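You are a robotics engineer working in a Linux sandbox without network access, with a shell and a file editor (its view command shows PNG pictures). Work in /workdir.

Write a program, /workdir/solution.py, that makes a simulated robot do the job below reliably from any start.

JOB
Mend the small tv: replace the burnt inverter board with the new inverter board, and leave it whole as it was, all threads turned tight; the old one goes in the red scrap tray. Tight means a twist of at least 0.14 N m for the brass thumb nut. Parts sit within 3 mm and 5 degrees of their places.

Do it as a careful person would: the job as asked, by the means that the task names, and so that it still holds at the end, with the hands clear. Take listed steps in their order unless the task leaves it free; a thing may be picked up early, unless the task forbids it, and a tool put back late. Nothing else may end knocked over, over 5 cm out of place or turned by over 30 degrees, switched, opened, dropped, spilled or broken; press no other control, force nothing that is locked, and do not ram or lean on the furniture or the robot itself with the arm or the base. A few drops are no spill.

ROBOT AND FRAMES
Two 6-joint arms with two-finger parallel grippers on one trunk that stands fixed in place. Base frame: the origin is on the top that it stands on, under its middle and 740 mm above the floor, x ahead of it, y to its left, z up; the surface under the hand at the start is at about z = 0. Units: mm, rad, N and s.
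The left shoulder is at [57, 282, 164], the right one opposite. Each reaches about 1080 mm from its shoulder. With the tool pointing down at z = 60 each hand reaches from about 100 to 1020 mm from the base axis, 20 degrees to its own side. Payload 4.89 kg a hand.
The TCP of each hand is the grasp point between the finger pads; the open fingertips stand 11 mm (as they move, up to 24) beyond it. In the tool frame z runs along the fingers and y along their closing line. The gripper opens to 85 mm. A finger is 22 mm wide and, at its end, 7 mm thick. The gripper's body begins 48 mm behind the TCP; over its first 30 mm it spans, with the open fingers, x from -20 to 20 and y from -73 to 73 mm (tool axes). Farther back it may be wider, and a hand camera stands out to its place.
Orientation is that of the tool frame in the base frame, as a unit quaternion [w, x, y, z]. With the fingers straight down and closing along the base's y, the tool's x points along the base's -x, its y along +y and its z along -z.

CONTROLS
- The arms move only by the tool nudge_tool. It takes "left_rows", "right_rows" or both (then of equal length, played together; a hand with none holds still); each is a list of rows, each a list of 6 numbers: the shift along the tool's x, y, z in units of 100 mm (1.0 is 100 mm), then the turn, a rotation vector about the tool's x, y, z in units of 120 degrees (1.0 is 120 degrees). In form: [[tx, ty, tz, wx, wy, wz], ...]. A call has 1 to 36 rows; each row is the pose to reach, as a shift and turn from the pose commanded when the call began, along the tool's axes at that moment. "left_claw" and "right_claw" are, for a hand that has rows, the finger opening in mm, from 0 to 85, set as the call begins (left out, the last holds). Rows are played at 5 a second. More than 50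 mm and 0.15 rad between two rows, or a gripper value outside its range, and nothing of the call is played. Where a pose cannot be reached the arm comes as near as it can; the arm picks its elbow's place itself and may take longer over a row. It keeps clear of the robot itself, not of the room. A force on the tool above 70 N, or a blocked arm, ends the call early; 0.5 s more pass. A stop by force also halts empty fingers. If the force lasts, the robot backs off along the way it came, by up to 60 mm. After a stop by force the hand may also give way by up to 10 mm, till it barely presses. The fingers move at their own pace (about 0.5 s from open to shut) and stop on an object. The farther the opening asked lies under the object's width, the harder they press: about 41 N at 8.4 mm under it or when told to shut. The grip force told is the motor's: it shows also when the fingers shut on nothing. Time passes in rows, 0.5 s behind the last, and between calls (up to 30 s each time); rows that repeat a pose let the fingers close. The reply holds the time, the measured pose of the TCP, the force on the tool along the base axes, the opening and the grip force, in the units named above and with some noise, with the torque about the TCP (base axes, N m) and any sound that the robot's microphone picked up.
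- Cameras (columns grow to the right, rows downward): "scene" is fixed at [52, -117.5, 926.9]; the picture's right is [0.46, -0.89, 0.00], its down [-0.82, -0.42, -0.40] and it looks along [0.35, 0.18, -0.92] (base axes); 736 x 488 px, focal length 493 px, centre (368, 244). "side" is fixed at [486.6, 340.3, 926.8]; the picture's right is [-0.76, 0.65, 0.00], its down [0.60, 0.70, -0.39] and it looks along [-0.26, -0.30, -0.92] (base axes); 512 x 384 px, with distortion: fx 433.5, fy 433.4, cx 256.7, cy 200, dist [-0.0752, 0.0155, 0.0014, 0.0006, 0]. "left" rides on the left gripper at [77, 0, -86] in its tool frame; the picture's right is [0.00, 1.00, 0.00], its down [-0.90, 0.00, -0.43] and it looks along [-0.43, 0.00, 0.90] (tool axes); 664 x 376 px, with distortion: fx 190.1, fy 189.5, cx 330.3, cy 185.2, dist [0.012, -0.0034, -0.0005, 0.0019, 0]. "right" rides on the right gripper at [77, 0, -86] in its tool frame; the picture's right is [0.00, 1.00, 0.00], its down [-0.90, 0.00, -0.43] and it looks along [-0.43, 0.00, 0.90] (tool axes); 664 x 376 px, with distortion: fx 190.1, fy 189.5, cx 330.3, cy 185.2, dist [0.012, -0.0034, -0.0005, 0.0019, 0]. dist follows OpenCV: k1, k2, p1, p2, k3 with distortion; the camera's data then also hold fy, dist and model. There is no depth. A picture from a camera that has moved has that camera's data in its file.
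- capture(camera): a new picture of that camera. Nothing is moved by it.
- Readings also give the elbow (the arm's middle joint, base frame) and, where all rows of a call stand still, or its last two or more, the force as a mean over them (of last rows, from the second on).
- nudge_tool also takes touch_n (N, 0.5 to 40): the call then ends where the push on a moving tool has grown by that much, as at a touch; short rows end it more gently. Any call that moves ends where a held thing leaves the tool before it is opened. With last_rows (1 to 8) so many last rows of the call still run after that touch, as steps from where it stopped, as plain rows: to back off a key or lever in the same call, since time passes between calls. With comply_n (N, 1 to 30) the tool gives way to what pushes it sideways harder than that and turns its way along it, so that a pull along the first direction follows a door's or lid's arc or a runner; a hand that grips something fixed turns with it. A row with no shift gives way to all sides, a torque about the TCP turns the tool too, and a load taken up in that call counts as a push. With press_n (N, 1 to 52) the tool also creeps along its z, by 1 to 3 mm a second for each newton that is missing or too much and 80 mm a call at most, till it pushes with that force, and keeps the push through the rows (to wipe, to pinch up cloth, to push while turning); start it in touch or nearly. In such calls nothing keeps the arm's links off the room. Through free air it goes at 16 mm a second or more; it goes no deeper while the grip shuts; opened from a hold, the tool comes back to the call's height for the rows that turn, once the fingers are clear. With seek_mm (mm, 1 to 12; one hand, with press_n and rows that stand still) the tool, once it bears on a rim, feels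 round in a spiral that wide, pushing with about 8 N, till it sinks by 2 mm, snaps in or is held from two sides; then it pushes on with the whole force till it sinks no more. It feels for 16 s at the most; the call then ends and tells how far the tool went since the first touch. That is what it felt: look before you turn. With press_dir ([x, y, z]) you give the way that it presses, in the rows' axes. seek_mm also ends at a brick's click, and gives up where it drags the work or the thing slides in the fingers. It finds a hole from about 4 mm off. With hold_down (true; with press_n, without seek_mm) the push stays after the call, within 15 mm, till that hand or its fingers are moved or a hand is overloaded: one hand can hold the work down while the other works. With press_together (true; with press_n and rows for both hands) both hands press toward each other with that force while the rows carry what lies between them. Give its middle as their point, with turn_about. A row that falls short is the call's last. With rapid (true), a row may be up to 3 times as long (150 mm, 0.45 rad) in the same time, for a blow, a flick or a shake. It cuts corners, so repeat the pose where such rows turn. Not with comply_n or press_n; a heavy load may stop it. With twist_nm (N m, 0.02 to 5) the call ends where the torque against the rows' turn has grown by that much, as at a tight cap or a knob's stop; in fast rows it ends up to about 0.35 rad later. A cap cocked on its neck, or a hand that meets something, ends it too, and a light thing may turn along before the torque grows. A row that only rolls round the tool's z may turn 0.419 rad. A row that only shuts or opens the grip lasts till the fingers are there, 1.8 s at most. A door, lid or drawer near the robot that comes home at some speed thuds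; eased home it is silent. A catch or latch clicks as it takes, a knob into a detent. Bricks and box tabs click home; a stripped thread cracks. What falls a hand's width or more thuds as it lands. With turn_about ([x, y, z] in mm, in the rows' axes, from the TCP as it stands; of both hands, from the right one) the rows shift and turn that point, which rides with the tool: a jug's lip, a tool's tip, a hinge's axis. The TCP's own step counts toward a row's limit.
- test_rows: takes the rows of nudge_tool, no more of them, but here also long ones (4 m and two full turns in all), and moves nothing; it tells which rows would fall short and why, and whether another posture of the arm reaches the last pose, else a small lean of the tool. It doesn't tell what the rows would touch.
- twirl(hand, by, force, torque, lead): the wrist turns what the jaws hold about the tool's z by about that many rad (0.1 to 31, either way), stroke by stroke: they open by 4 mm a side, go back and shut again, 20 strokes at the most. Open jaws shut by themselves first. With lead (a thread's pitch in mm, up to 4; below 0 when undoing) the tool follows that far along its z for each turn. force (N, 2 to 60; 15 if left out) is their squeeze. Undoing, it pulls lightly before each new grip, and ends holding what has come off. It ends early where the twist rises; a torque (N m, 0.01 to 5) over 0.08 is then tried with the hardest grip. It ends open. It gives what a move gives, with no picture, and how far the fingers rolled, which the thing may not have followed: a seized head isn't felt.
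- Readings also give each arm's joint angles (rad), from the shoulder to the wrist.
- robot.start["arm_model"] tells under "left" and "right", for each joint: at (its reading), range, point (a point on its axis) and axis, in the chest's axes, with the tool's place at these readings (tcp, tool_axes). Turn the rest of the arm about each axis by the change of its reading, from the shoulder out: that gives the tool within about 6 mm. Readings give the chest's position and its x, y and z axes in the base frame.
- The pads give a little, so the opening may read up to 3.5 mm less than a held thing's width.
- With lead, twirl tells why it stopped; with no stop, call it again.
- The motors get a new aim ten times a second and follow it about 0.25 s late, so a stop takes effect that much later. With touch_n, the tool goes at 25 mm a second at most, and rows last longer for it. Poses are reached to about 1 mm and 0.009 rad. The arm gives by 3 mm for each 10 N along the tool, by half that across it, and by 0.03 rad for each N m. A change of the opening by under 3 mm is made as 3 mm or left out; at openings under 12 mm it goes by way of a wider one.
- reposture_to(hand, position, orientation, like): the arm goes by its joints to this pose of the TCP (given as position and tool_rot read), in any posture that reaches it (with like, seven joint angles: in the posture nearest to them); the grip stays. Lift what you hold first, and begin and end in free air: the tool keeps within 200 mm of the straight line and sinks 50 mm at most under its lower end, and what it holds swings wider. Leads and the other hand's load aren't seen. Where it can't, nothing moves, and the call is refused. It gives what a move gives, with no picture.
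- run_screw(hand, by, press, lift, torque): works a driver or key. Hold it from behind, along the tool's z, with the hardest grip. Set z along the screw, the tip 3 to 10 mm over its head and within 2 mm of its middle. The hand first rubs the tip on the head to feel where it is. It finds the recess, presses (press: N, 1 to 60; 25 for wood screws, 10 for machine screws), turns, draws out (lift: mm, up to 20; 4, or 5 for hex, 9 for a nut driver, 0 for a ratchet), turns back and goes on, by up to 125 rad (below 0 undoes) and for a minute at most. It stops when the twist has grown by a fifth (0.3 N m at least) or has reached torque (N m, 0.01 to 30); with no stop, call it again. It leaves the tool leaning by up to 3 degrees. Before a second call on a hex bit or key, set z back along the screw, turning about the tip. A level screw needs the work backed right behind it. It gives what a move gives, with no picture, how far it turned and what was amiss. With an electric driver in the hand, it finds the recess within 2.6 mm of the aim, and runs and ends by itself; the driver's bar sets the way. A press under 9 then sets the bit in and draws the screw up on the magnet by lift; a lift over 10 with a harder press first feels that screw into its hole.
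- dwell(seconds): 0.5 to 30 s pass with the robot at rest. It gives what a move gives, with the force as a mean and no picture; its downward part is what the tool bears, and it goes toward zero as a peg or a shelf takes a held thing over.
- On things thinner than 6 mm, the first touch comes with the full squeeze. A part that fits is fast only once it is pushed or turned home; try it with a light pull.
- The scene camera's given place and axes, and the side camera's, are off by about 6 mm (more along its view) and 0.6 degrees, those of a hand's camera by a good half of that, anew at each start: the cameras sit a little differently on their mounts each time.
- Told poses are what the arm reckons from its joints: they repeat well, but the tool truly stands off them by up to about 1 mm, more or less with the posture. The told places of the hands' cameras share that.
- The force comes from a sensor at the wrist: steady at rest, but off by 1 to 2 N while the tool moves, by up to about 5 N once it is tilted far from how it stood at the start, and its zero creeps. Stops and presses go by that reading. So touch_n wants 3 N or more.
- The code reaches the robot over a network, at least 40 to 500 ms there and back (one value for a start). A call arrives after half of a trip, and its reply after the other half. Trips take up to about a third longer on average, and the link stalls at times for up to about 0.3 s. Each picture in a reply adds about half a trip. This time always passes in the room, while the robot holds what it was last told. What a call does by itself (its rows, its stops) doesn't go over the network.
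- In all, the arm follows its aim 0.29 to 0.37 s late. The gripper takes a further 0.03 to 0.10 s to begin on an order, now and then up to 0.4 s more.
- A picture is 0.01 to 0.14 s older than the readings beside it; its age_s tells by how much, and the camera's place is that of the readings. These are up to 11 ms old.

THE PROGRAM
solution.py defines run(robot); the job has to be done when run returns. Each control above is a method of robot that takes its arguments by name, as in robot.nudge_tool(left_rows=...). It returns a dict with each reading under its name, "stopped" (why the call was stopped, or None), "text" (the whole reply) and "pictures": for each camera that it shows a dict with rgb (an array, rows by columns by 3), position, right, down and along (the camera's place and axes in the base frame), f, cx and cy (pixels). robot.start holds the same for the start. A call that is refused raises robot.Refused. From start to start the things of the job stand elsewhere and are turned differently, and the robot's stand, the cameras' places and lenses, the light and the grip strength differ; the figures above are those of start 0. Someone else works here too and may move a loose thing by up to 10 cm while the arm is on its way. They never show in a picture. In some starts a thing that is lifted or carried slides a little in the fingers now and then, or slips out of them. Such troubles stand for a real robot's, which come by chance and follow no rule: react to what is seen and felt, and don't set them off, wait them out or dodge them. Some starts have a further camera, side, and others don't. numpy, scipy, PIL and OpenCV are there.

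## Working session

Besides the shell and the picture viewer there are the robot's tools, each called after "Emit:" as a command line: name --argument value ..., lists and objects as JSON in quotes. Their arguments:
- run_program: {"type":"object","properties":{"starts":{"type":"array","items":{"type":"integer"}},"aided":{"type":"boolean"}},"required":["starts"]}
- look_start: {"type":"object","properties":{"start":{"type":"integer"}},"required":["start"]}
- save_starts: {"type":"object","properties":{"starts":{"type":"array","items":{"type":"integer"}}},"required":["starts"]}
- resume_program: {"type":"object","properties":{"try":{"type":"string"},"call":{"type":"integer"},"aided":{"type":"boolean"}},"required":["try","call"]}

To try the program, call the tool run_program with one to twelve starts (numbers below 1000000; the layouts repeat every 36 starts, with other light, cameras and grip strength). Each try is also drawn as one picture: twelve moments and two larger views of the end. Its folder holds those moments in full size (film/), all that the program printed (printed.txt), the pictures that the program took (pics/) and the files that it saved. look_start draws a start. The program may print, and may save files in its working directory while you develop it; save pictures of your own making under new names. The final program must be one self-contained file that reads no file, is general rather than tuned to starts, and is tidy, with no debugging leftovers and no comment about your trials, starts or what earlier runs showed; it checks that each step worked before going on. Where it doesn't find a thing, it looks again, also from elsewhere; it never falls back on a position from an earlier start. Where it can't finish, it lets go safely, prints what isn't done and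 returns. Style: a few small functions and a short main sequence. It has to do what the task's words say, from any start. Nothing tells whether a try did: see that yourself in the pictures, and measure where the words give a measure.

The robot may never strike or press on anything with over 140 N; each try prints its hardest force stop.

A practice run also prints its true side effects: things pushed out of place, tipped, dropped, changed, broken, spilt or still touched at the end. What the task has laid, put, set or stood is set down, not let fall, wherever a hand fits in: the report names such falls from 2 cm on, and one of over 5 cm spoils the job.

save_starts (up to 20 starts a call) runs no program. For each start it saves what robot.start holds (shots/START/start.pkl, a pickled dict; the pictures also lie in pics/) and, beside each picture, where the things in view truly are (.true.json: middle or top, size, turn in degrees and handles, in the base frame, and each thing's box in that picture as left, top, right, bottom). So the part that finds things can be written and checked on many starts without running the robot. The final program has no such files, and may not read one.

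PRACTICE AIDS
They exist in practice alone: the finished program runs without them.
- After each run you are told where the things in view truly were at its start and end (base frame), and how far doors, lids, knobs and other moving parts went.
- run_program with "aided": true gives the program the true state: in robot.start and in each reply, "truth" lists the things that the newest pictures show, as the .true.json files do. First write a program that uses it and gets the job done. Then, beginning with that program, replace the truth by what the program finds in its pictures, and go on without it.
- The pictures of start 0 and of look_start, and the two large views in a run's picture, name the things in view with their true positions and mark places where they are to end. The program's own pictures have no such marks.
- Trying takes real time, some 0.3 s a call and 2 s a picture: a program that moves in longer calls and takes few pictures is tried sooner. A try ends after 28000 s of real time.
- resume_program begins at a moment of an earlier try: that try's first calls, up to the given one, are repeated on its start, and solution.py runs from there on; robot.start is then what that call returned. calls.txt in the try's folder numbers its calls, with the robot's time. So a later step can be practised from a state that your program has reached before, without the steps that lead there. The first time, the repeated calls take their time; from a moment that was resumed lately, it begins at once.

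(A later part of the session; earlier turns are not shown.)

```bash
cd /workdir/src; cat c_motion.py d_things.py
```

```text
# ---------------------------------------------------------------- moving

ARM_AXIS = np.array([60.0, 420.0])  # the left arm swings about this upright
ARM_OFFSET = 127                    # its hand stands this far to the side of its plane
INNER_LANE = 275                    # nearest to the upright that the hand can go at any yaw
NARROW_SWING = 20
WRIST_RANGE = 160
SHUT_FINGERTIPS = 24                # how far they stand beyond the TCP
HOVER = 108                         # at this height what the hand carries clears the TV
FINGERS_DOWN = Rotation.from_euler('y', 180, degrees=True)


def polar(p):
    """Bearing and distance from the left arm's upright."""
    x, y = p[:2] - ARM_AXIS
    return np.degrees(np.arctan2(y, x)), np.hypot(x, y)


def neutral_yaw(p):
    """The left hand's yaw at this place with its wrist in the middle of its range."""
    bearing, distance = polar(p)
    return bearing + np.degrees(np.arcsin(ARM_OFFSET / max(distance, 2 * ARM_OFFSET)))


def wrist(p):
    return wrap(p[3] - neutral_yaw(p))


def above(p):
    return at_height(p, max(HOVER, p[2]))


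def route(a, b):
    """Waypoints of the left hand. It makes wide swings close to its base, clear of the post and the leaflet."""
    start, end = (np.array([*polar(p), p[2], wrist(p), *p[4:]]) for p in (a, b))
    swing = abs(end[0] - start[0])
    lane = max(INNER_LANE, min(start[1], end[1]) - 8 * (swing - NARROW_SWING))
    corners = [start, end] if swing < NARROW_SWING else [start, *(np.r_[p[0], lane, p[2:]] for p in (start, end)), end]
    path = np.vstack([np.linspace(p, q, 10) for p, q in zip(corners, corners[1:])])
    bearing = np.radians(path[:, 0])
    path[:, :2] = ARM_AXIS + path[:, 1:2] * np.c_[np.cos(bearing), np.sin(bearing)]
    path[:, 3] += [neutral_yaw(p) for p in path]
    return path


def spaced(path, step, turn):
    """Poses along the path, at most step mm and turn degrees apart, without its first."""
    path = np.array(path)
    path[:, 3] = np.unwrap(path[:, 3], period=360)
    change = np.diff(path, axis=0)
    effort = np.maximum(np.linalg.norm(change[:, :3], axis=1) / step, np.linalg.norm(change[:, 3:], axis=1) / turn)
    marks = np.r_[0, np.cumsum(effort + 1e-6)]
    wanted = np.linspace(0, marks[-1], int(marks[-1]) + 2)[1:]
    return np.array([np.interp(wanted, marks, column) for column in path.T]).T


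class Hand:
    """One arm. It keeps both the pose that is measured and the aim from which rows count."""

    def __init__(self, robot, name):
        self.robot, self.name = robot, name
        self.mount = np.zeros(6)
        self.load = 0  # the width of what it holds
        self.read(robot.start)
        self.aim = self.pose

    def read(self, reply):
        w, x, y, z = reply[self.name + '_tool_rot']
        angles = (Rotation.from_quat([x, y, z, w]) * FINGERS_DOWN).as_euler('ZYX', degrees=True)
        self.pose = np.r_[reply[self.name + '_position'], angles]
        self.opening = reply[self.name + '_gripper_width']
        self.stopped = reply['stopped'] or ''

    def rows(self, path):
        to_tool = (attitude(self.aim) * FINGERS_DOWN).inv()
        rows, turn = [], np.zeros(3)
        for p in path:
            short = (to_tool * attitude(p) * FINGERS_DOWN).as_rotvec(degrees=True)
            long = short * (1 - 360 / max(np.linalg.norm(short), 1e-9))
            turn = min(short, long, key=lambda option: np.linalg.norm(option - turn))
            rows.append([*(to_tool.apply(p[:3] - self.aim[:3]) / 100).tolist(), *(turn / 120).tolist()])
        return rows

    def nudge(self, path, opening=None, **options):
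        """Play these poses as rows; true if the last was reached."""
        if opening is not None:
            options[self.name + '_claw'] = opening
        reply = self.robot.nudge_tool(**{self.name + '_rows': self.rows(path)}, **options)
        self.read(reply)
        reached = not self.stopped and 'out of reach' not in reply['text']
        if reached:
            error = self.pose - path[-1]
            self.aim = path[-1] + 0.25 * np.r_[error[:3], wrap(error[3:])]
        elif "row's line" in self.stopped:
            self.aim = min(spaced([self.aim, *path], 0.2, 8), key=lambda p: apart(p, self.pose))
        else:
            self.aim = self.pose
        if self.load and (self.opening < self.load - 4 or 'left the tool' in self.stopped):
            self.load = 0
            raise Trouble('a part slipped out of the fingers')
        return reached

    def follow(self, path, step=45, **options):
        path = spaced([self.aim, *path], step, 8)
        return all(self.nudge(path[first:first + 36], **options) for first in range(0, len(path), 36))

    def travel(self, target, **options):
        if not self.follow(route(self.aim, target), 15 if self.load else 45, **options):
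            raise Trouble(f'the {self.name} hand did not get where it was sent: {self.stopped or "out of reach"}')

    def rise(self):
        self.follow([above(self.aim)], 15)

    def feel(self, z, force=5):
        """Move straight up or down until something resists; true if nothing did."""
        return self.follow([at_height(self.aim, z)], 4, touch_n=force)

    def can_reach(self, target):
        """Whether the hand can travel to above the target and come down to it."""
        if abs(wrist(target)) > WRIST_RANGE:
            return False
        path = [*spaced(route(self.aim, above(target)), 80, 35), *spaced([above(target), target], 14, 35)]
        try:
            return 'fall short' not in self.robot.test_rows(**{self.name + '_rows': self.rows(path)})['text']
        except self.robot.Refused:
            return False

    def set_opening(self, opening):
        self.load = 0
        self.nudge([self.aim], opening)

    def grip(self, width):
        """Close on something of this width; true if it is there."""
        self.set_opening(width - 10)
        self.load = width if abs(self.opening - width) < 4 else 0
        return self.load > 0

    def twirl(self, **options):
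        """Turn a nut; gives the angle that the fingers rolled."""
        reply = self.robot.twirl(hand=self.name, **options)
        self.read(reply)
        self.aim = self.pose
        return abs(reply['fingers rolled'])

    def look(self):
        view = View(self.robot.capture(camera=self.name)['pictures'][self.name], self.mount)
        view.hide_fingers(self.pose[:3], self.opening)
        return view


# ---------------------------------------------------------------- the things

STUD = 52                       # from the middle of the stack to each stud
PLATE = (-62, 62, -25, 25, 15)  # the extent of the boards, the frame and the cover

# How a plate may come to lie, and the first guesses around a rough pose from which a fit begins.
PLATE_STANCES = [pose(z=z, pitch=pitch, roll=roll) for z in (0, 18, 36, 54) for pitch in range(-24, 25, 12)
                 for roll in range(-40, 41, 20) if z + 10 > 1.05 * abs(pitch) + 0.42 * abs(roll)]
SHIFTS = [pose(x, yaw=yaw) for x in (0, -3, 3) for yaw in (0, 180)]
NUT_MIDDLE = pose(z=8.5)
TUMBLES = [pose(), *(compose(NUT_MIDDLE + pose(yaw=yaw, pitch=pitch), -NUT_MIDDLE)
                     for pitch, step in ((34, 60), (89, 30), (180, 360)) for yaw in range(0, 360, step))]


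@dataclass
class Grasp:
    hand: np.ndarray  # the hand's pose in the thing's frame
    width: float
    opening: float
    failures: int = 0


@dataclass(eq=False)
class Thing:
    """A thing's frame has its origin at the height of its underside."""
    name: str
    shape: np.ndarray        # the edges that it is known by
    extent: tuple            # least and greatest x, least and greatest y, height
    symmetry: float = 360    # the turn after which it looks the same
    grasps: tuple = ()       # the first is the one to mount it with
    seat: np.ndarray = None  # its pose in the TV's frame when mounted
    pose: np.ndarray = None
    sure: bool = True        # false from the time that fingers go for it until it is seen again
    twin: 'Thing' = None     # what it could be mistaken for

    @property
    def round(self):
        return self.symmetry < 180

    def corners(self):
        x0, x1, y0, y1, height = self.extent
        return placed(self.pose, np.array(list(itertools.product((x0, x1), (y0, y1), (0, height))), float))

    def gap(self, points):
        """Level distance of the points from the thing."""
        x0, x1, y0, y1, _ = self.extent
        local = placed(inverse(pose(*self.pose[:4])), points)[..., :2]
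        return np.linalg.norm(local - np.clip(local, (x0, y0), (x1, y1)), axis=-1)

    def guesses(self, rough, variants):
        """Variants of the rough poses, but for those where its twin lies."""
        taken = [] if self.twin is None or self.twin.pose is None else [self.twin.pose]
        return [compose(p, variant) for p in rough if all(apart(p, q) > 18 for q in taken) for variant in variants]

    def seen_as_before(self, views, span):
        """Its pose in the best of the views if it lies within span of where it was, in the same stance."""
        around, found = pose(220, 50) if self.pose is None else self.pose, []
        for view in views:
            rough = [around, *search(self.shape, view, around, span, [around * (0, 0, 1, 0, 1, 1)])]
            seen = best_fit(self.shape, [view], self.guesses(rough, SHIFTS), (20, 20, 8, 8))
            if seen is not None and abs(seen[2] - around[2]) < 15:
                found.append((agreement(self.shape, view, seen),
                              fit(self.shape, [view], [at_height(seen, around[2])], (20, 20, 0, 8))))
        return max(found, key=lambda entry: entry[0], default=(0, None))[1]

    def seen_anyhow(self, views, around, span):
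        """The pose that all the views agree on if it lies within span of a place, in any stance."""
        stances, variants, slack = (([pose(z=z) for z in (0, 30, 55)], TUMBLES, (20, 20, 15, 20)) if self.round else
                                    (PLATE_STANCES, SHIFTS, (20, 20, 15, 10, 10, 10)))
        found = []
        for view in views:
            rough = search(self.shape, view, around, span, stances, 8)
            seen = best_fit(self.shape, [view], self.guesses(rough, variants), slack)
            if seen is not None:
                found.append(pose(*placed(seen, NUT_MIDDLE[:3])) - NUT_MIDDLE if self.round else seen)
        return best_fit(self.shape, views, self.guesses(found, variants), slack)

    def seen_in_hand(self, view, expected):
        """Its pose in the fingers, where it may have slid and tipped."""
        for pitch in (0,) if self.round else (0, -8, 8, -16, 16):
            starts = [compose(expected, pose(x, pitch=pitch)) + pose(z=z)
                      for x in ((0,) if self.round else (0, -3, 3)) for z in (0, 3, -3, -6, -9)]
            seen = best_fit(self.shape, [view], starts, (0.5, 0.5, 4) if self.round else (5, 5, 3, 3, 3))
            if seen is not None:
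                return seen
        return expected


def grasps(height, ways):
    """Upright grasps first, then leaning ones with the fingertips as low. A way is x, yaw, width, opening."""
    options = []
    for lean, (x, yaw, width, opening) in itertools.product((0, 20, 40, 55), ways):
        c, s = np.cos(np.radians(lean)), np.sin(np.radians(lean))
        hand = compose(pose(x, yaw=yaw), pose(16 * s, 0, height + 23 * (c - 1) + 11 * s, pitch=lean))
        options.append(Grasp(hand, width, opening))
    return tuple(options)


def television():
    """Its frame stands midway between the studs; it is known by its blue and its orange board."""
    boards = np.vstack([box(-139.8, -10.2, 62.7, 132.5, 35.1, BLUE), box(19.7, 139.6, 62.9, 132.9, 34.9, WARM)])
    return Thing('TV', boards, (-170, 170, -55, 155, 60))


def scrap_tray():
    return Thing('scrap tray', box(-95, 95, -60, 60, 23, RED, wall=8), (-95, 95, -60, 60, 25), 180)


def inverter(burnt):
    """It is held by its transformer; its connector lies towards +x, as the label in the TV asks."""
    edges = [box(-61.7, 61.7, -24.65, 24.65, 1.2, OLIVE if burnt else GREEN),
             box(26.6, 36, -12.2, 12.2, 8.5, LIGHT if burnt else RED),
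             *(ring(x, 0, 3, 1.2, ANY) for x in (-STUD, STUD)),
             *(ring(-31, y, 3.5, 12.5, LIGHT if burnt else ANY) for y in (-8, 8))]
    if not burnt:
        edges.append(box(-16.1, 16.1, -9.3, 9.3, 12.7, WARM, wall=8))
    ways = [(0, 0, 26, 40), (0, 180, 26, 40), (0, 90, 32, 37), (0, -90, 32, 37)]
    return Thing('burnt board' if burnt else 'new board', np.vstack(edges), PLATE, 360, grasps(27.5, ways), pose(z=37))


def insulating_frame():
    edges = [box(-62, 62, -25, 25, 15, ANY, wall=15), box(-42, 42, -21, 21, 15, ANY),
             *(ring(x, 0, 3.2, 15, DARK) for x in (-STUD, STUD))]
    ways = [(x, yaw, 50, 59) for x in (0, -35, 35) for yaw in (0, 180)]
    return Thing('insulating frame', np.vstack(edges), PLATE, 180, grasps(24.5, ways), pose(z=38.6))


def steel_cover():
    """It is held by the tabs in the middle of its sides."""
    edges = [box(-62, 62, -25, 25, 1.2, ANY), *(ring(x, 0, 3.2, 1.2, ANY) for x in (-STUD, STUD)),
             *(box(x - 1.2, x + 1.2, y - 6.45, y + 6.45, 1.2, DARK) for x in range(-30, 31, 6) for y in (-10, 10))]
    ways = [(x, yaw, 50, 59) for x in (0, -12, 12) for yaw in (0, 180)]
    return Thing('steel cover', np.vstack(edges), PLATE, 180, grasps(24, ways), pose(z=53.6))


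def thumb_nut(x):
    edges = [ring(0, 0, 11.1, 12.8, WARM, wall=9), ring(0, 0, 2.5, 12.8, DARK, wall=-12.8)]
    ways = [(0, yaw, 22, 33) for yaw in (0, 180, 90, -90, 45, -45)]
    return Thing('thumb nut', np.vstack(edges), (-12, 12, -12, 12, 13), 1, grasps(27.2, ways), pose(x, 0, 54.8))
```

```bash
cd /workdir/src; cat e_job.py
```

```text
# ---------------------------------------------------------------- finding

LOOKOUTS = (pose(330, 300, 400), pose(250, 0, 380, -60), pose(130, 120, 380, -170), pose(330, 300, 400, 140))
RIGHT_HAND_REST = pose(255, -158, 680, 30)
PITCH, THREAD = 0.8, 4.8  # of the studs, and how far a nut runs down on them


def lookouts_around(p, z, turns):
    """Poses of the hand over a place, or as near as it gets, facing several ways."""
    over = pose(*(ARM_AXIS + (p[:2] - ARM_AXIS) * np.clip(polar(p)[1], INNER_LANE, 820) / polar(p)[1]), z)
    return [over + pose(yaw=neutral_yaw(over) + turn) for turn in turns]


def free_spots(views, things):
    """Points of bare table with nothing tall near the hand's way to them from the inner lane."""
    xs, ys = np.arange(-200., 800, 10), np.arange(-600., 800, 10)
    points = np.stack(np.broadcast_arrays(xs[None], ys[:, None], 0), -1)
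    known = np.min([thing.gap(points.reshape(-1, 3)) for thing in things], axis=0).reshape(len(ys), -1) < 40
    bare = known | (np.linalg.norm(points[..., :2] - ARM_AXIS, axis=-1) < 240)
    middle = np.linalg.norm(points[..., :2] - (200, 100), axis=-1) < 280
    for view in views:
        colours, seen = view.from_above(xs, ys, 0)
        tint = cv2.blur(np.diff(np.log(np.maximum(colours, 0) + 10), axis=-1), (3, 3))
        bare |= seen & (abs(tint - np.median(tint[seen & middle & ~known], 0)) < 0.05).all(-1)
    bare = cv2.morphologyEx(np.uint8(bare), cv2.MORPH_CLOSE, np.ones((3, 3)))
    room = 10 * cv2.distanceTransform(bare, cv2.DIST_L2, 5)
    bearings, distances = np.radians(np.arange(-110, 30, 1.5)), np.arange(INNER_LANE + 15, 830, 15.)
    spots = ARM_AXIS + distances[None, :, None] * np.c_[np.cos(bearings), np.sin(bearings)][:, None]
    cells = np.float32((spots - (xs[0], ys[0])) / 10)
    free = np.minimum.accumulate(cv2.remap(room, cells, None, cv2.INTER_LINEAR), axis=1) > 105
    return np.c_[spots[free], np.zeros(free.sum())]


class Scene:
    """The left hand, the things, and what is known of where they are."""

    def __init__(self, robot):
        self.robot, self.hand = robot, Hand(robot, 'left')
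        self.tv, self.tray, self.old, self.new = television(), scrap_tray(), inverter(True), inverter(False)
        self.frame, self.cover, self.nuts = insulating_frame(), steel_cover(), [thumb_nut(-STUD), thumb_nut(STUD)]
        self.things = [self.tv, self.tray, self.old, self.new, self.frame, self.cover, *self.nuts]
        for a, b in (self.nuts, (self.old, self.new)):
            a.twin, b.twin = b, a
        self.held = self.grasp = None
        self.spots = np.zeros((0, 3))

    def on_tv(self, thing):
        if thing.pose is None or thing is self.held:
            return False
        return thing.pose[2] > 22 and self.tv.gap(thing.pose[:3]) == 0

    def mounted(self, thing):
        """Whether it is at its seat or, if a nut, anywhere on its stud."""
        p = compose(inverse(compose(self.tv.pose, thing.seat)), thing.pose)
        upright_over_it = np.hypot(*p[:2]) < 3 and tilt(p) < 5
        return upright_over_it and (-4 < p[2] < 12 if thing.round else abs(p[2]) < 4 and abs(p[3]) < 5)

    def note(self, thing, seen):
        """Take a measured pose, if there is one, as the thing's. What lies on the TV has moved with it."""
        if seen is None:
            return False
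        if thing.pose is not None and (tilt(seen) < 1 or not thing.round):
            turned = wrap(seen[3] - (self.tv if thing.round else thing).pose[3])
            seen = compose(seen, pose(yaw=-thing.symmetry * round(turned / thing.symmetry)))
        if thing is self.tv:
            for rider in list(filter(self.on_tv, self.things)):
                rider.pose = compose(seen, compose(inverse(thing.pose), rider.pose))
        thing.pose, thing.sure = seen, True
        return True

    def look(self):
        """A view from the hand. What it holds is measured in it and then left out of it."""
        view, thing = self.hand.look(), self.held
        if thing:
            thing.pose = thing.seen_in_hand(view, compose(self.hand.pose, inverse(self.grasp.hand)))
            self.grasp = replace(self.grasp, hand=compose(inverse(thing.pose), self.hand.pose))
            view.hide(thing.corners())
        return view

    def views_from(self, lookouts):
        for lookout in lookouts:
            if self.hand.can_reach(lookout):
                self.hand.travel(lookout, opening=None if self.held else 85)
                yield self.look()

    def sweep(self, thing):
        """Views in which to seek a thing, each with the middle and the span of the search: near, then far."""
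        if thing.pose is not None:
            for view in self.views_from(lookouts_around(thing.pose, 170, (0, 120, -120))):
                yield view, thing.pose, 170
        for view in self.views_from(LOOKOUTS):
            yield view, pose(220, 0), 450
        yield View(self.robot.capture(camera='scene')['pictures']['scene'], np.zeros(6)), pose(220, 0), 450

    def find(self, thing):
        """Look for a thing from one place after another. A part may lie anyhow, so it is then seen from all sides."""
        for view, around, span in self.sweep(thing):
            if thing.grasps:
                seen = thing.seen_anyhow([view], around, span)
                if seen is not None:
                    close = lookouts_around(seen, max(HOVER, seen[2] + 90), (0, 120, -120))
                    seen = thing.seen_anyhow(list(self.views_from(close)), seen, 40)
            else:
                seen = thing.seen_as_before([view], span)
            if self.note(thing, seen):
                return
        raise Trouble(f'the {thing.name} is nowhere to be seen')

    def check(self, thing, view):
        """Measure a thing anew; if it has moved much, any plan for it is void."""
        before = thing.pose
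        if not self.note(thing, thing.seen_as_before([view], 130)):
            self.find(thing)
        elif apart(before, thing.pose) < 12 and abs(wrap(before[3] - thing.pose[3])) < 8:
            return
        raise Trouble(f'the {thing.name} was not where it had been')

    def calibrate(self):
        """Find the camera mount with which views of the TV from all sides agree; true if they do."""
        tv, views, starts = self.tv, [], []
        lookouts = lookouts_around(tv.pose, 200, [135]) + lookouts_around(tv.pose, 130, (135, 45, -45, -135))
        for view in self.views_from([*lookouts, above(tv.pose)]):
            seen = best_fit(tv.shape, [view], search(tv.shape, view, tv.pose, 40, [pose()]), (20, 20, 15, 8))
            if seen is not None:
                views.append(view)
                starts.append(seen)
        if len(views) > 3:
            starts[0] = at_height(starts[0], 0)
            seen = fit(tv.shape, views, starts, (30, 30, 0, 10, 0, 0, 5, 5, 8, .5, .5, .5), (4, 4, 3, 2, 2))
            if min(agreement(tv.shape, view, seen) for view in views) > AGREED:
                return self.note(tv, seen)
        self.hand.mount[:] = 0
        self.find(tv)
        return False

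    def prepare(self):
        """Move the right arm aside, find the things, measure the camera's mount and map the bare table."""
        right = Hand(self.robot, 'right')
        for hand, p in ((self.hand, at_height(self.hand.aim, 420)), (right, at_height(right.aim, 450)),
                        (self.hand, LOOKOUTS[0]), (right, RIGHT_HAND_REST)):
            if not hand.follow([p]):
                raise Trouble(f'the {hand.name} hand cannot get clear')
        views = list(self.views_from(LOOKOUTS))
        if not self.note(self.tv, self.tv.seen_as_before(views, 450)):
            self.find(self.tv)
        if not any(self.calibrate() for _ in range(3)):
            raise Trouble('the hand camera cannot be matched to the TV')
        for part in (self.old, self.frame, self.cover, *self.nuts):
            part.pose = compose(self.tv.pose, part.seat)
        for thing in (self.tray, self.new):
            if not self.note(thing, thing.seen_as_before(views, 450)):
                self.find(thing)
        self.spots = free_spots(views, self.things)


# ---------------------------------------------------------------- handling

SEATED = 2.7  # a part that stands higher than this above its seat is not on the studs


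def approach(at, grasp):
    """The hand's way down to a thing at this pose: upright at first, and at last along the thing's own upright."""
    near = compose(at, grasp.hand + pose(z=20))
    return [at_height(near, max(HOVER, near[2]) + 1.5 * tilt(at)), near, compose(at, grasp.hand)]


class Bench(Scene):
    """The work. A place is a method that gives the poses at which a thing may be set down there."""

    def aside(self, thing):
        """A nut waits on the chassis beside its stud, a plate on bare table as little as can be across the TV."""
        if thing.round:
            options = [compose(self.tv.pose, pose(np.sign(thing.seat[0]) * 90, 10, 30.5, yaw)) for yaw in (0, 180)]
            return sorted(options, key=lambda p: abs(wrist(p) - wrist(self.hand.aim)))
        others = [other for other in self.things if other is not thing]
        across = np.mean([self.tv.gap(way) == 0 for way in np.linspace(thing.pose[:3], self.spots, 12)], axis=0)
        spots = self.spots[np.argsort(np.linalg.norm(self.spots - thing.pose[:3], axis=1) * (1 + 2 * across))]
        options = []
        for turn in (0, 90, -90):
            yaws = np.array([neutral_yaw(p) for p in spots]) + turn
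            half = 35 * np.c_[np.cos(np.radians(yaws)), np.sin(np.radians(yaws)), 0 * yaws]
            gaps = np.min([other.gap(spots + side * half) for other in others for side in (-1, 0, 1)], axis=0)
            options += [(i, pose(*spots[i], yaws[i])) for i in np.flatnonzero(gaps > 55)[:40:13]]
        return [p for _, p in sorted(options, key=lambda option: option[0])]

    def in_tray(self, thing):
        shifts = itertools.product((0, 18, -18), (0, 22, -22), (0, 180))
        return [compose(self.tray.pose, pose(x, y, 4, yaw)) for x, y, yaw in shifts]

    def on_studs(self, thing):
        return [compose(self.tv.pose, thing.seat + pose(z=THREAD if thing.round else 0))]

    def target(self, thing, grasp, place):
        """The first pose of the place at which the hand can set the thing down in this grasp."""
        return next((p for p in place(thing) if self.hand.can_reach(compose(p, grasp.hand))), None)

    def choose_grasp(self, thing, place):
        """A grasp that serves for the place or, failing that, for shifting the thing to a better spot."""
        if tilt(thing.pose) > 60:
            raise Trouble(f'the {thing.name} has toppled over')
        options = [(grasp, place) for grasp in (thing.grasps[:1] if place == self.on_studs else thing.grasps)]
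        options += [(grasp, self.aside) for grasp in thing.grasps]
        for grasp, aim in sorted(options, key=lambda option: option[0].failures):
            if self.hand.can_reach(compose(thing.pose, grasp.hand)) and self.target(thing, grasp, aim) is not None:
                return grasp, aim
        raise Trouble(f'the {thing.name} is out of reach')

    def come_down_on(self, thing, grasp):
        """Lower the open fingers around a thing, after a fresh look at it; gives how far they stay short."""
        self.hand.travel(approach(thing.pose, grasp)[0], opening=grasp.opening)
        view = self.look()
        if self.on_tv(thing):
            self.check(self.tv, view)
        if not self.mounted(thing):
            self.check(thing, view)
        way = approach(thing.pose, grasp)
        self.hand.travel(way[0])
        thing.sure, grasp.failures = False, grasp.failures + 1
        self.hand.follow(way[1:], 4, touch_n=5)
        short = apart(self.hand.aim, way[-1])
        if short > 3 + tilt(thing.pose) / 5:
            raise Trouble(f'the fingers met something above the {thing.name}')
        return short

    def pick(self, thing, grasp):
        short = self.come_down_on(thing, grasp)
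        if thing.round and self.mounted(thing):
            self.unscrew()
        if not self.hand.grip(grasp.width):
            raise Trouble(f'the fingers missed the {thing.name}')
        hand = compose(pose(yaw=-grasp.hand[3] * thing.round), grasp.hand + pose(z=short))
        self.held, self.grasp = thing, replace(grasp, hand=hand)
        for option in thing.grasps:
            option.failures = 0
        if not self.hand.feel(approach(thing.pose, grasp)[0][2], force=12):
            self.release()
            grasp.failures += 1
            raise Trouble(f'the {thing.name} does not come free')

    def hover(self, thing, place):
        """Carry the held thing to above its place and measure both; gives the thing's pose there."""
        support = self.tray if place == self.in_tray else self.tv if place == self.on_studs or thing.round else None
        target = self.target(thing, self.grasp, place)
        if target is None:
            raise Trouble(f'no place for the {thing.name} is in reach')
        self.hand.travel(above(compose(target, self.grasp.hand)))
        view = self.look()
        if support:
            target = compose(inverse(support.pose), target)
            self.check(support, view)
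            target = compose(support.pose, target)
        return target

    def lower(self, target):
        """Lower the held thing until it rests; gives how far it then is above the target. If that is
        early, it may have slid in the fingers on the way."""
        z = compose(target, self.grasp.hand)[2]
        self.hand.feel(z - 8)
        if self.hand.pose[2] > z + SEATED:
            self.look()
        self.held.pose = compose(self.hand.pose, inverse(self.grasp.hand))
        return self.held.pose[2] - target[2]

    def put(self, thing, place):
        """Set the held thing down at its place, feeling for the studs if it stands on them."""
        target = self.hover(thing, place)
        self.hand.travel(above(compose(target, self.grasp.hand)))
        height = self.lower(target)
        if place == self.on_studs and height > SEATED:
            self.hand.nudge([self.hand.aim] * 3, press_n=6, seek_mm=3)
            height = self.lower(target)
        if not -6 < height < (SEATED if place == self.on_studs else 10):
            if place == self.aside and not thing.round:
                self.spots = self.spots[np.linalg.norm(self.spots[:, :2] - target[:2], axis=1) > 70]
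            raise Trouble(f'the {thing.name} did not come to rest at its place')
        thing.pose = pose(*thing.pose[:2], target[2], thing.pose[3])
        self.release()
        self.hand.rise()
        if not self.note(thing, thing.seen_as_before([self.look()], 20)):
            self.find(thing)
        if apart(thing.pose, target) > 15 or place == self.on_studs and not self.mounted(thing):
            raise Trouble(f'the {thing.name} did not stay at its place')

    def release(self):
        self.hand.set_opening(self.grasp.opening)
        self.held = None

    def bring(self, thing, place):
        """Move a thing to a place, by way of another spot if no grasp serves for both."""
        for _ in range(3):
            grasp, aim = self.choose_grasp(thing, place)
            self.pick(thing, grasp)
            self.persist(thing, self.put, aim, tries=3, while_held=True)
            if aim == place:
                return
        raise Trouble(f'no grasp on the {thing.name} serves for its place')

    def recover(self, thing):
        """After trouble: set down what is still held, get clear, and look for the thing if it may have moved."""
        if self.held and self.hand.load:
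            self.hand.rise()
            self.persist(thing, self.put, self.aside, tries=3, while_held=True)
        if self.held:
            thing.pose, self.held = compose(self.hand.pose, inverse(self.grasp.hand)), None
        self.hand.set_opening(min(self.hand.opening + 8, 85))
        self.hand.rise()
        if not thing.sure:
            self.find(thing)

    def persist(self, thing, step, *args, tries=8, while_held=False):
        """Do a step with a thing, recovering from any trouble and trying again."""
        for attempt in range(tries):
            try:
                if attempt:
                    self.hand.rise() if while_held else self.recover(thing)
                return step(thing, *args)
            except Trouble:
                if attempt == tries - 1 or while_held and not self.hand.load:
                    raise

    def unscrew(self):
        for _ in range(6):
            self.hand.twirl(by=-20, lead=-PITCH, force=35)
            if 'come off' in self.hand.stopped or 'nothing' in self.hand.stopped:
                return
        raise Trouble('a thumb nut does not come off')

    def tighten(self, nut):
        """Run a nut down from the top of its thread until the twist is well above what counts as tight."""
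        grasp, rolled = nut.grasps[0], 0
        nut.pose, = self.on_studs(nut)
        self.come_down_on(nut, grasp)
        for torque in (0.25, 0.25, 0.25, 0.25, 0.21, 0.18):
            self.hand.feel(nut.seat[2] + grasp.hand[2] + max(THREAD - PITCH * rolled / (2 * np.pi), 0))
            rolled += self.hand.twirl(by=16, lead=PITCH, force=25, torque=torque)
            if 'nothing' in self.hand.stopped or 'twist' in self.hand.stopped:
                break
        if 'twist' not in self.hand.stopped:
            raise Trouble('a thumb nut does not get tight')
        self.hand.rise()

    def is_down(self, nut):
        """Touch the nut with shut fingers; true if it is as low as when it clamps the cover."""
        top = nut.seat[2] + nut.extent[4] + SHUT_FINGERTIPS
        self.hand.set_opening(0)
        self.hand.feel(top - 5)
        height = self.hand.pose[2] - top
        self.hand.rise()
        return abs(height) < 2.8

    def fasten(self, nut):
        if not self.mounted(nut):
            self.bring(nut, self.on_studs)
        self.tighten(nut)
        if not self.is_down(nut):
            self.bring(nut, self.aside)
            raise Trouble('a thumb nut does not run down')
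        nut.pose, nut.sure = compose(self.tv.pose, nut.seat), True

    def get_clear(self):
        """Set down anything that is still held, and lift the hand away."""
        try:
            if self.hand.load:
                self.hand.feel(0)
                self.release()
        finally:
            self.hand.follow([at_height(self.hand.aim, 250)], 15)


def steps(bench):
    """What is to be done, in words and as a call."""
    def step(words, thing, work, *args):
        return words.format(thing.name), functools.partial(bench.persist, thing, work, *args)

    return [('finding the things', bench.prepare),
            *(step('taking off the {}', part, bench.bring, bench.aside)
              for part in (*bench.nuts, bench.cover, bench.frame)),
            step('putting the {} in the tray', bench.old, bench.bring, bench.in_tray),
            *(step('mounting the {}', part, bench.bring, bench.on_studs)
              for part in (bench.new, bench.frame, bench.cover)),
            *(step('fastening a {}', nut, bench.fasten) for nut in bench.nuts)]


def run(robot):
    bench = Bench(robot)
    todo = steps(bench)
    try:
        while todo:
            todo[0][1]()
            todo.pop(0)
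        print('The TV is mended.')
    except (Trouble, robot.Refused) as trouble:
        print(f'Stopped: {trouble}. Not done: {"; ".join(words for words, _ in todo)}.')
    bench.get_clear()
```

```bash
cd /workdir/src; cat guard.py dev.py dev3.py ev.sh brief.sh lab.py; ls /workdir; ls /workdir/runs 2>/dev/null | tail -30
```

```text
import time, pickle
np.set_printoptions(suppress=True, precision=1, linewidth=200)
class Guard:
    def __init__(s,robot,calls=900,secs=2400):
        s._r=robot; s.start=robot.start; s.Refused=robot.Refused; s._c=calls; s._t=time.time(); s._s=secs; s._n=0; s.spent={}; s.truth={}; s.last=robot.start; s.note(robot.start)
    def note(s,r):
        seen={}
        for t in r.get('truth',[]):
            if 'centre' in t: seen.setdefault(t['name'],[]).append(t)
        s.truth.update(seen); s.seen=seen
    def __getattr__(s,name):
        def f(**kw):
            s._n+=1
            if s._n>s._c or time.time()-s._t>s._s: raise SystemExit('budget')
            t=time.time(); r=getattr(s._r,name)(**kw); a=s.spent.setdefault(name,[0,0.]); a[0]+=1; a[1]+=time.time()-t
            if name=='capture': s.note(r)
            if 'clock' in r: s.last=r
            s.reply=r
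            return r
        return f
    def report(s): print('real',round(time.time()-s._t),{k:(v[0],round(v[1])) for k,v in s.spent.items()})
LOG=open('log.txt','w')
G=[None]; DEPTH=[0]; B=[None]
def log(*a): print(f"[{G[0]._n:3d} {G[0].last['clock']:6.1f}]"+'  '*DEPTH[0],*a,file=LOG,flush=True)
NAMES={'TV':'small television','scrap tray':'red scrap tray','burnt board':'burnt inverter board','new board':'new inverter board','insulating frame':'insulating frame','steel cover':'steel cover','thumb nut':'brass thumb nut'}
def show(a):
    if isinstance(a,Thing): return a.name+str(a.pose)
    if isinstance(a,Grasp): return 'G'+str(a.hand)
    if isinstance(a,View): return 'view'
    if isinstance(a,(tuple,list)): return ' '.join(map(show,a))
    return getattr(a,'__name__',None) or str(a)
def true(th,p=None):
    ts=G[0].seen.get(NAMES[th.name],[]); p=th.pose if p is None else p
    if not ts or p is None: return ''
    t=min(ts,key=lambda t:np.linalg.norm(np.array(t['centre'][:2])-p[:2]))
    return f"true {[round(x) for x in t['centre']]} {t['yaw']:.0f} tilt {t['tilt']}"
def trace(cls,name,post=None,pre=True):
    f=getattr(cls,name,None)
    if f is None: return
    @functools.wraps(f)
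    def g(self,*a,**k):
        if pre: log(name,*map(show,a),k or ''); DEPTH[0]+=1
        try: r=f(self,*a,**k)
        except Exception as e:
            if not hasattr(e,'told'): log('!!',name,type(e).__name__,e); e.told=1
            raise
        finally:
            if pre: DEPTH[0]-=1
        if post: log(name,'->',post(self,r,*a,**k))
        return r
    setattr(cls,name,g)
for n in ('prepare','find'): trace(Scene,n)
for n in ('bring','pick','put','recover','tighten','unscrew','fasten','set_upright','drag'): trace(Bench,n)
trace(Scene,'calibrate',lambda s,r:f'{r} mount {np.round(s.hand.mount,2).tolist()}')
def seen_post(th,r,vs,*a):
    return f'{th.name} {r} '+('' if r is None else f'agree {[round(float(agreement(th.shape,v,r)),2) for v in vs]} ')+true(th,r)
trace(Thing,'seen_as_before',seen_post,False); trace(Thing,'seen_anyhow',seen_post,False)
trace(Thing,'seen_in_hand',lambda th,r,v,e:f'{th.name} {r} moved {np.r_[compose(inverse(e),r)]} agree {agreement(th.shape,v,r):.2f} {"NONE" if r is e else ""} {true(th,r)}',False)
trace(Hand,'look',lambda s,r:f'hand {s.pose} open {s.opening}',False)
trace(Bench,'choose_grasp',lambda s,r,*a:show(r),False)
trace(Bench,'hover',lambda s,r,*a:show(r),False)
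trace(Bench,'come_down_on',lambda s,r,*a:f'{r:.1f} at {s.hand.pose}',False)
trace(Bench,'lower',lambda s,r,*a:f'{r:.1f} at {s.hand.pose} F {G[0].last["left_force"]}',False)
trace(Bench,'is_down',lambda s,r,*a:f'{r} {TOUCH[0]}',False)
TOUCH=[None]
trace(Hand,'grip',lambda s,r,o:f'{o} {s.opening}',False)
trace(Hand,'twirl',lambda s,r,**k:f'{k} rolled {r} at {s.pose} open {s.opening} {s.stopped[:90]}',False)
_init=Hand.nudge
def _nudge(s,*a,**k):
    try: r=_init(s,*a,**k)
    except Trouble: log('SLIP',s.pose,s.opening,s.stopped[:80]); raise
    if "row's line" in s.stopped: TOUCH[0]=s.pose
    if not r and "row's line" not in s.stopped or 'seek_mm' in k: log('nudge',k,s.pose,' | '.join(l for l in G[0].reply['text'].split('\n') if not l.startswith(('left_','right_','chest','clock')))[:400])
    return r
Hand.nudge=_nudge
_binit=Bench.__init__
def binit(s,r): _binit(s,r); B[0]=s
Bench.__init__=binit
_run=run
def run(robot):
    g=G[0]=Guard(robot,2500,3300)
    try: _run(g)
    except SystemExit as e: print('EXIT',e)
    except Exception:
        import traceback; traceback.print_exc(file=LOG); print(traceback.format_exc()[-600:])
    print('clock',g.last['clock'],'real',round(time.time()-g._t))
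# practice only: let parts fall on purpose, to exercise the recovery
RNG=[None]; PLAN=[None]; DONE=set(); CHANCE=0.6
_pick=Bench.pick
@functools.wraps(_pick)
def pick(s,thing,grasp):
    if RNG[0] is None: RNG[0]=np.random.default_rng(int(abs(s.tv.pose[:2]).sum()*1000))
    key=(id(thing),s.new.pose[2]>30)
    PLAN[0]=None
    if key not in DONE:
        DONE.add(key)
        if RNG[0].random()<CHANCE: PLAN[0]=[RNG[0].choice(['lift','travel','travel','travel','travel']),RNG[0].uniform(.1,1)]
    return _pick(s,thing,grasp)
Bench.pick=pick
_follow=Hand.follow
def follow(s,path,step=45,**k):
    kind='lift' if k.get('touch_n')==12 else 'travel' if not k.get('touch_n') else ''
    if not (s.load and PLAN[0] and PLAN[0][0]==kind): return _follow(s,path,step,**k)
    p=spaced([s.aim,*path],step,8); n=max(1,int(len(p)*PLAN[0][1])); PLAN[0]=None; w=s.load
    _follow(s,p[:n],step,**k)
    s.load=0; s.nudge(p[n:n+2] if len(p)>n else [s.aim],w+5); s.nudge([s.aim]*2,w-10)
    log('DROP',kind,B[0].held.name,s.pose,'in TV frame',compose(inverse(B[0].tv.pose),s.pose)[:4])
    raise Trouble('dropped on purpose')
Hand.follow=follow
#!/bin/sh
# events of runs
for r in "$@"; do echo "== $r"; sed 's/  */ /g' /workdir/runs/$r/log.txt | grep -E "${P:-DROP|SLIP|!!|seen_anyhow|Traceback|Error}" | cut -c1-${W:-150} | head -${N:-14}; done
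#!/bin/sh
# brief.sh run from to
sed 's/  */ /g; s/stopped in row \([0-9]*\) (left hand): the force on the tool changed.*/TOUCH/; s/clock: .*left_joint angles[^|]*|//' /workdir/runs/$1/log.txt | awk -v a=${2:-0} -v b=${3:-9999} '{n=$0; sub(/^\[ */,"",n); n=n+0; if(n>=a&&n<=b) print}' | grep -v "look -> hand\|\] X \|best_fit none\|!! \(bring\|fasten\)" | cut -c1-${W:-230}
import sys,glob,ast,re,time,pickle
sys.path.insert(0,'/workdir/dev'); sys.path.insert(0,'/workdir')
import os
for part in ('a_head','b_vision','c_motion','d_things'):
    if os.path.exists(f'/workdir/src/{part}.py'): exec(open(f'/workdir/src/{part}.py').read())
from cam import load; from mont import mont
from summ import truth
np.set_printoptions(suppress=True,precision=2,linewidth=170)
def pics(run):
    """pictures of an x1 run: tag, opening, hand pose, truth, file"""
    f=sorted(glob.glob(f'/workdir/runs/{run}/pics/*left.png'))[1:]; out=[]
    for l,x in zip([l for l in open(f'/workdir/runs/{run}/log.txt') if l.startswith('PIC')],f):
        m=re.match(r'PIC \d+ (\S+) (\S+) (\[.*?\]) (.*)',l); out.append((m[1],float(m[2]),np.array(eval(m[3])),eval(m[4]),x))
    return out
def draw(v,items,scale=3,crop=None,mask=False):
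    im=v.picture['rgb'][:,:,::-1].copy()
    if mask: im[v.clear==0]=im[v.clear==0]//2+np.uint8([60,0,60])
    im=cv2.resize(im,None,fx=scale,fy=scale,interpolation=cv2.INTER_CUBIC)
    for shape,p in items:
        px=v.project(placed(p,v.outline(shape,p))); _,_,st,off=v.edges(shape,p,2)
        for q,s,f in zip(px,st,off):
            cv2.circle(im,tuple(np.round(((q+.5)*scale-.5)*4).astype(int).tolist()),4,((255,255,0) if s>2.5 and abs(f)<.8 else (0,0,255)) if s==s else (255,0,255),-1,cv2.LINE_AA,2)
    if crop: im=im[int(crop[1]*scale):int(crop[3]*scale),int(crop[0]*scale):int(crop[2]*scale)]
    return im

def looks(run):
    """(file, hand pose, log line, mount) per look of a dev run"""
    L=open(f'/workdir/runs/{run}/log.txt').read().split('\n')
    f=sorted(glob.glob(f'/workdir/runs/{run}/pics/*left.png'))[1:]
    m=[eval(l.split('mount ')[1]) for l in L if 'calibrate -> True' in l]
    ls=[l for l in L if 'look -> hand' in l]
    return [(x,arr(l,'hand '),l,np.array(m[-1] if m else [0]*6,float)) for x,l in zip(f,ls)]
def arr(l,key):
    return np.array(re.search(re.escape(key)+r'\[(.*?)\]',l)[1].replace(',',' ').split(),float)
def hview(k,o):
    v=View(load(k[0]),k[3].copy()); v.hide_fingers(k[1][:3],o); return v
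dev
pics
runs
shots
solution.py
src
start0
summ.py
014_start0
015_start0
016_start20
016_start21
016_start24
016_start4
017_start20
018_start0
018_start21
018_start25
019_start36
019_start37
019_start38
019_start39
019_start40
019_start41
019_start42
019_start43
020_start44
020_start45
020_start46
020_start47
020_start48
020_start49
020_start50
020_start51
020_start52
020_start53
020_start54
020_start55
```

```bash
cd /workdir/src; N=30 ./ev.sh 020_start50 020_start51 020_start53; for s in 51 53; do grep -n "nudge" ../runs/020_start$s/log.txt | cut -c1-420 | head -8; done
```

```text
== 020_start50
[ 50 273.7] DROP travel thumb nut [ 200.7 -128. 108.6 49.8 -0.4 0.4] in TV frame [-60.9 2.7 108.6 120.1]
[ 50 273.7] !! hover Trouble dropped on purpose
[ 55 280.4] seen_anyhow -> thumb nut [193.2 -87.8 26.2 6.4 34. 0. ] agree [0.93] true [197, -87, 37] -38 tilt 180
[ 64 296.6] seen_anyhow -> thumb nut [197.4 -86.5 28.2 -2.1 0. 0. ] agree [0.76, 0.69, 0.78] true [197, -87, 37] -38 tilt 180
[ 71 311.4] !! come_down_on Trouble the TV was not where it had been
[ 80 320.7] !! come_down_on Trouble the TV was not where it had been
[ 89 329.2] !! come_down_on Trouble the TV was not where it had been
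[ 98 337.5] !! come_down_on Trouble the TV was not where it had been
[107 346.0] !! come_down_on Trouble the TV was not where it had been
[116 354.5] !! come_down_on Trouble the TV was not where it had been
[125 363.2] !! come_down_on Trouble the TV was not where it had been
== 020_start51
[ 50 250.0] DROP travel thumb nut [299.9 -74.8 108.5 64.8 0.3 -0.2] in TV frame [ -75.8 6.2 108.5 -157.6]
[ 50 250.0] !! hover Trouble dropped on purpose
[ 55 256.3] seen_anyhow -> thumb nut None true [297, -72, 42] -47 tilt 90
[ 58 262.3] seen_anyhow -> thumb nut None true [297, -72, 42] -47 tilt 90
[ 61 271.6] seen_anyhow -> thumb nut [ 195.1 -159.4 47.7 -2.5 0. 0. ] agree [0.96] true [201, -155, 61] -137 tilt 0
[ 70 289.8] seen_anyhow -> thumb nut None true [297, -72, 42] -47 tilt 90
[ 73 301.0] seen_anyhow -> thumb nut [ 200.1 -174.5 35.3 0. 0. 0. ] agree [1.0] true [201, -155, 61] -137 tilt 0
[ 82 320.8] seen_anyhow -> thumb nut None true [297, -72, 42] -47 tilt 90
[ 85 330.3] seen_anyhow -> thumb nut [ 200.8 -172.7 25.9 0. 0. 0. ] agree [1.0] true [201, -155, 61] -137 tilt 0
[ 94 347.6] seen_anyhow -> thumb nut None true [297, -72, 42] -47 tilt 90
[ 97 355.0] seen_anyhow -> thumb nut [ 206.4 -176.8 28.9 174.4 34. 0. ] agree [0.93] true [201, -155, 61] -137 tilt 0
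[106 373.5] seen_anyhow -> thumb nut None true [297, -72, 42] -47 tilt 90
[110 389.6] seen_anyhow -> thumb nut [ 195.7 -170.1 37.8 0. 0. 0. ] agree [0.91] true [201, -155, 61] -137 tilt 0
[119 412.1] seen_anyhow -> thumb nut None true [297, -72, 42] -47 tilt 90
[120 412.1] seen_anyhow -> thumb nut [590.1 171.5 57.8 13.5 89. 0. ] agree [0.62] true [297, -72, 42] -47 tilt 90
[129 439.1] seen_anyhow -> thumb nut None true [297, -72, 42] -47 tilt 90
[129 439.1] !! find Trouble the thumb nut is nowhere to be seen
[134 450.8] seen_anyhow -> thumb nut None true [297, -72, 42] -47 tilt 90
[137 456.8] seen_anyhow -> thumb nut None true [297, -72, 42] -47 tilt 90
[140 465.5] seen_anyhow -> thumb nut None true [297, -72, 42] -47 tilt 90
[143 473.9] seen_anyhow -> thumb nut [ 199.8 -176.4 33.6 -0. 0. 0. ] agree [1.0] true [201, -155, 61] -137 tilt 0
[152 493.1] seen_anyhow -> thumb nut None true [297, -72, 42] -47 tilt 90
[155 501.7] seen_anyhow -> thumb nut [ 198.3 -178. 27.4 63.5 34. 0. ] agree [1.0] true [201, -155, 61] -137 tilt 0
[164 519.1] seen_anyhow -> thumb nut None true [297, -72, 42] -47 tilt 90
[167 526.0] seen_anyhow -> thumb nut [ 201.2 -177.7 25.3 0. 0. 0. ] agree [0.91] true [201, -155, 61] -137 tilt 0
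[176 544.9] seen_anyhow -> thumb nut None true [297, -72, 42] -47 tilt 90
[180 560.3] seen_anyhow -> thumb nut [ 195.1 -170.1 37.3 3.1 0. 0. ] agree [0.98] true [201, -155, 61] -137 tilt 0
[189 582.9] seen_anyhow -> thumb nut None true [297, -72, 42] -47 tilt 90
[190 582.9] seen_anyhow -> thumb nut [655.7 153.5 1.6 47.8 34. 0. ] agree [0.67] true [297, -72, 42] -47 tilt 90
[192 598.9] !! find Trouble the left hand did not get where it was sent: stopped in row 35 (left hand): the force on the tool passed its limit at 72 N
== 020_start53
[ 48 273.1] DROP lift thumb nut [169.5 -89.2 108.1 84. 0.3 -0.3] in TV frame [ -52.4 -1.4 108.1 -179.9]
[ 48 273.1] !! pick Trouble dropped on purpose
[ 53 281.0] seen_anyhow -> thumb nut [171.6 -93. 51.6 -0. 0. 0. ] agree [0.96] true [169, -89, 66] 84 tilt 0
[ 62 298.8] seen_anyhow -> thumb nut [170. -89. 59.6 8.3 0. 0. ] agree [0.91, 0.98, 0.78] true [169, -89, 66] 84 tilt 0
[110 606.1] DROP travel steel cover [137.9 156.7 108.3 -72.4 -0.1 0.1] in TV frame [-292.8 -58.4 108.3 23.8]
[110 606.1] !! hover Trouble dropped on purpose
[115 611.2] seen_anyhow -> steel cover [-14.2 -8.8 54.9 179.9 0.1 -42.1] agree [0.68] true [84, 145, 6] -82 tilt 180
[118 611.2] seen_anyhow -> steel cover None true [84, 145, 6] -82 tilt 180
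[121 623.9] seen_anyhow -> steel cover [ 0.8 177.8 -0.7 97.6 0. 1.3] agree [0.64] true [84, 145, 6] -82 tilt 180
[130 649.3] seen_anyhow -> steel cover None true [84, 145, 6] -82 tilt 180
[133 661.9] seen_anyhow -> steel cover None true [84, 145, 6] -82 tilt 180
[136 674.3] seen_anyhow -> steel cover None true [84, 145, 6] -82 tilt 180
[139 708.8] seen_anyhow -> steel cover None true [84, 145, 6] -82 tilt 180
[142 743.8] seen_anyhow -> steel cover None true [84, 145, 6] -82 tilt 180
[146 785.2] seen_anyhow -> steel cover None true [84, 145, 6] -82 tilt 180
[147 785.2] seen_anyhow -> steel cover [ -9.4 172.3 5.5 -79.2 23.7 11.6] agree [0.65] true [84, 145, 6] -82 tilt 180
[156 867.4] seen_anyhow -> steel cover None true [84, 145, 6] -82 tilt 180
[156 867.4] !! find Trouble the steel cover is nowhere to be seen
[161 885.2] seen_anyhow -> steel cover None true [84, 145, 6] -82 tilt 180
[164 896.8] seen_anyhow -> steel cover [ 1. 177.9 -0.3 -82.4 -0.1 -1.2] agree [0.65] true [84, 145, 6] -82 tilt 180
[173 922.8] seen_anyhow -> steel cover None true [84, 145, 6] -82 tilt 180
[176 935.4] seen_anyhow -> steel cover None true [84, 145, 6] -82 tilt 180
[179 947.9] seen_anyhow -> steel cover [ 486.4 -79.5 28.2 -108.5 -29.5 -40.2] agree [0.64] true [84, 145, 6] -82 tilt 180
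[187 991.4] !! find Trouble the left hand did not get where it was sent: stopped in row 5 (left hand): the force on the tool passed its limit at 70 N 
[192 1000.4] seen_anyhow -> steel cover None true [84, 145, 6] -82 tilt 180
[195 1012.1] seen_anyhow -> steel cover [ 1. 177.9 -0.5 -82.4 -0. -1.3] agree [0.63] true [84, 145, 6] -82 tilt 180
[204 1038.0] seen_anyhow -> steel cover None true [84, 145, 6] -82 tilt 180
[207 1049.4] seen_anyhow -> steel cover None true [84, 145, 6] -82 tilt 180
[210 1061.8] seen_anyhow -> steel cover None true [84, 145, 6] -82 tilt 180
[213 1096.2] seen_anyhow -> steel cover [ 590.7 -22.5 38.3 -115.6 -26.8 -42.3] agree [0.66] true [84, 145, 6] -82 tilt 180
106:[192  598.9]     nudge {'opening': 85} [594.4 182.  109.3 -10.1   2.    1.6] left joints allow a turn about the tool's z of: [2.967, -2.967] | stops so far: 1, the hardest at 72 N | stopped in row 35 (left hand): the force on the tool passed its limit at 72 N (the readings are from after the stop); the commanded pose is now the measured one
149:[273  797.2]     nudge {'opening': 85} [599.9 181.4 115.1  -7.8   1.9   3. ] left joints allow a turn about the tool's z of: [2.967, -2.967] | stops so far: 2, the hardest at 96 N | stopped in row 35 (left hand): the force on the tool passed its limit at 96 N (the readings are from after the stop); the commanded pose is now the measured one
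188:[345  977.2]     nudge {'opening': 85} [598.4 175.7 114.5  -9.4   1.7   2. ] left joints allow a turn about the tool's z of: [2.967, -2.967] | stops so far: 3, the hardest at 139 N | stopped in row 35 (left hand): the force on the tool passed its limit at 139 N (the readings are from after the stop); the commanded pose is now the measured one
227:[417 1155.3]     nudge {'opening': 85} [610.2 177.1 123.   -6.    1.    4.1] left joints allow a turn about the tool's z of: [2.967, -2.967] | stops so far: 4, the hardest at 139 N | stopped in row 35 (left hand): the force on the tool passed its limit at 126 N (the readings are from after the stop); the commanded pose is now the measured one
270:[498 1352.6]     nudge {'opening': 85} [593.2 169.1 108.6 -11.2   1.9   1.5] left joints allow a turn about the tool's z of: [2.967, -2.967] | stops so far: 5, the hardest at 139 N | stopped in row 34 (left hand): the force on the tool passed its limit at 74 N (the readings are from after the stop); the commanded pose is now the measured one
313:[579 1545.8]     nudge {'opening': 85} [599.  163.3 116.1 -10.3   1.9   2.1] left joints allow a turn about the tool's z of: [2.967, -2.967] | stops so far: 6, the hardest at 139 N | stopped in row 34 (left hand): the force on the tool passed its limit at 90 N (the readings are from after the stop); the commanded pose is now the measured one
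127:[187  991.4]     nudge {'opening': 85} [482.2 -82.1 125.5  62.6   0.5  -2.5] left joints allow a turn about the tool's z of: [4.712, -1.222] | head pan, tilt: [-0.234, 1.121] | stops so far: 1, the hardest at 70 N | stopped in row 5 (left hand): the force on the tool passed its limit at 70 N (the readings are from after the stop); the commanded pose is now the measured one
145:[215 1131.3]     nudge {'opening': 85} [520.6  27.8 137.6 -25.8   0.8   1.9] left joints allow a turn about the tool's z of: [2.967, -2.967] | head pan, tilt: [-0.234, 1.121] | stops so far: 2, the hardest at 76 N | stopped in row 15 (left hand): the force on the tool passed its limit at 76 N (the readings are from after the stop); the commanded pose is now the measured one
173:[263 1412.5]     nudge {'opening': 85} [502.3 -30.1 120.4 -31.1   1.    1.5] left joints allow a turn about the tool's z of: [2.967, -2.967] | head pan, tilt: [-0.234, 1.122] | stops so far: 3, the hardest at 76 N | stopped in row 32 (left hand): the force on the tool passed its limit at 70 N (the readings are from after the stop); the commanded pose is now the measured one
237:[365 2030.2]     nudge {'opening': 85} [ 515.6 -175.8  143.   -38.6    0.7    2.3] left joints allow a turn about the tool's z of: [2.967, -2.967] | head pan, tilt: [-0.234, 1.121] | stops so far: 4, the hardest at 100 N | stopped in row 20 (left hand): the force on the tool passed its limit at 100 N (the readings are from after the stop); the commanded pose is now the measured one
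```

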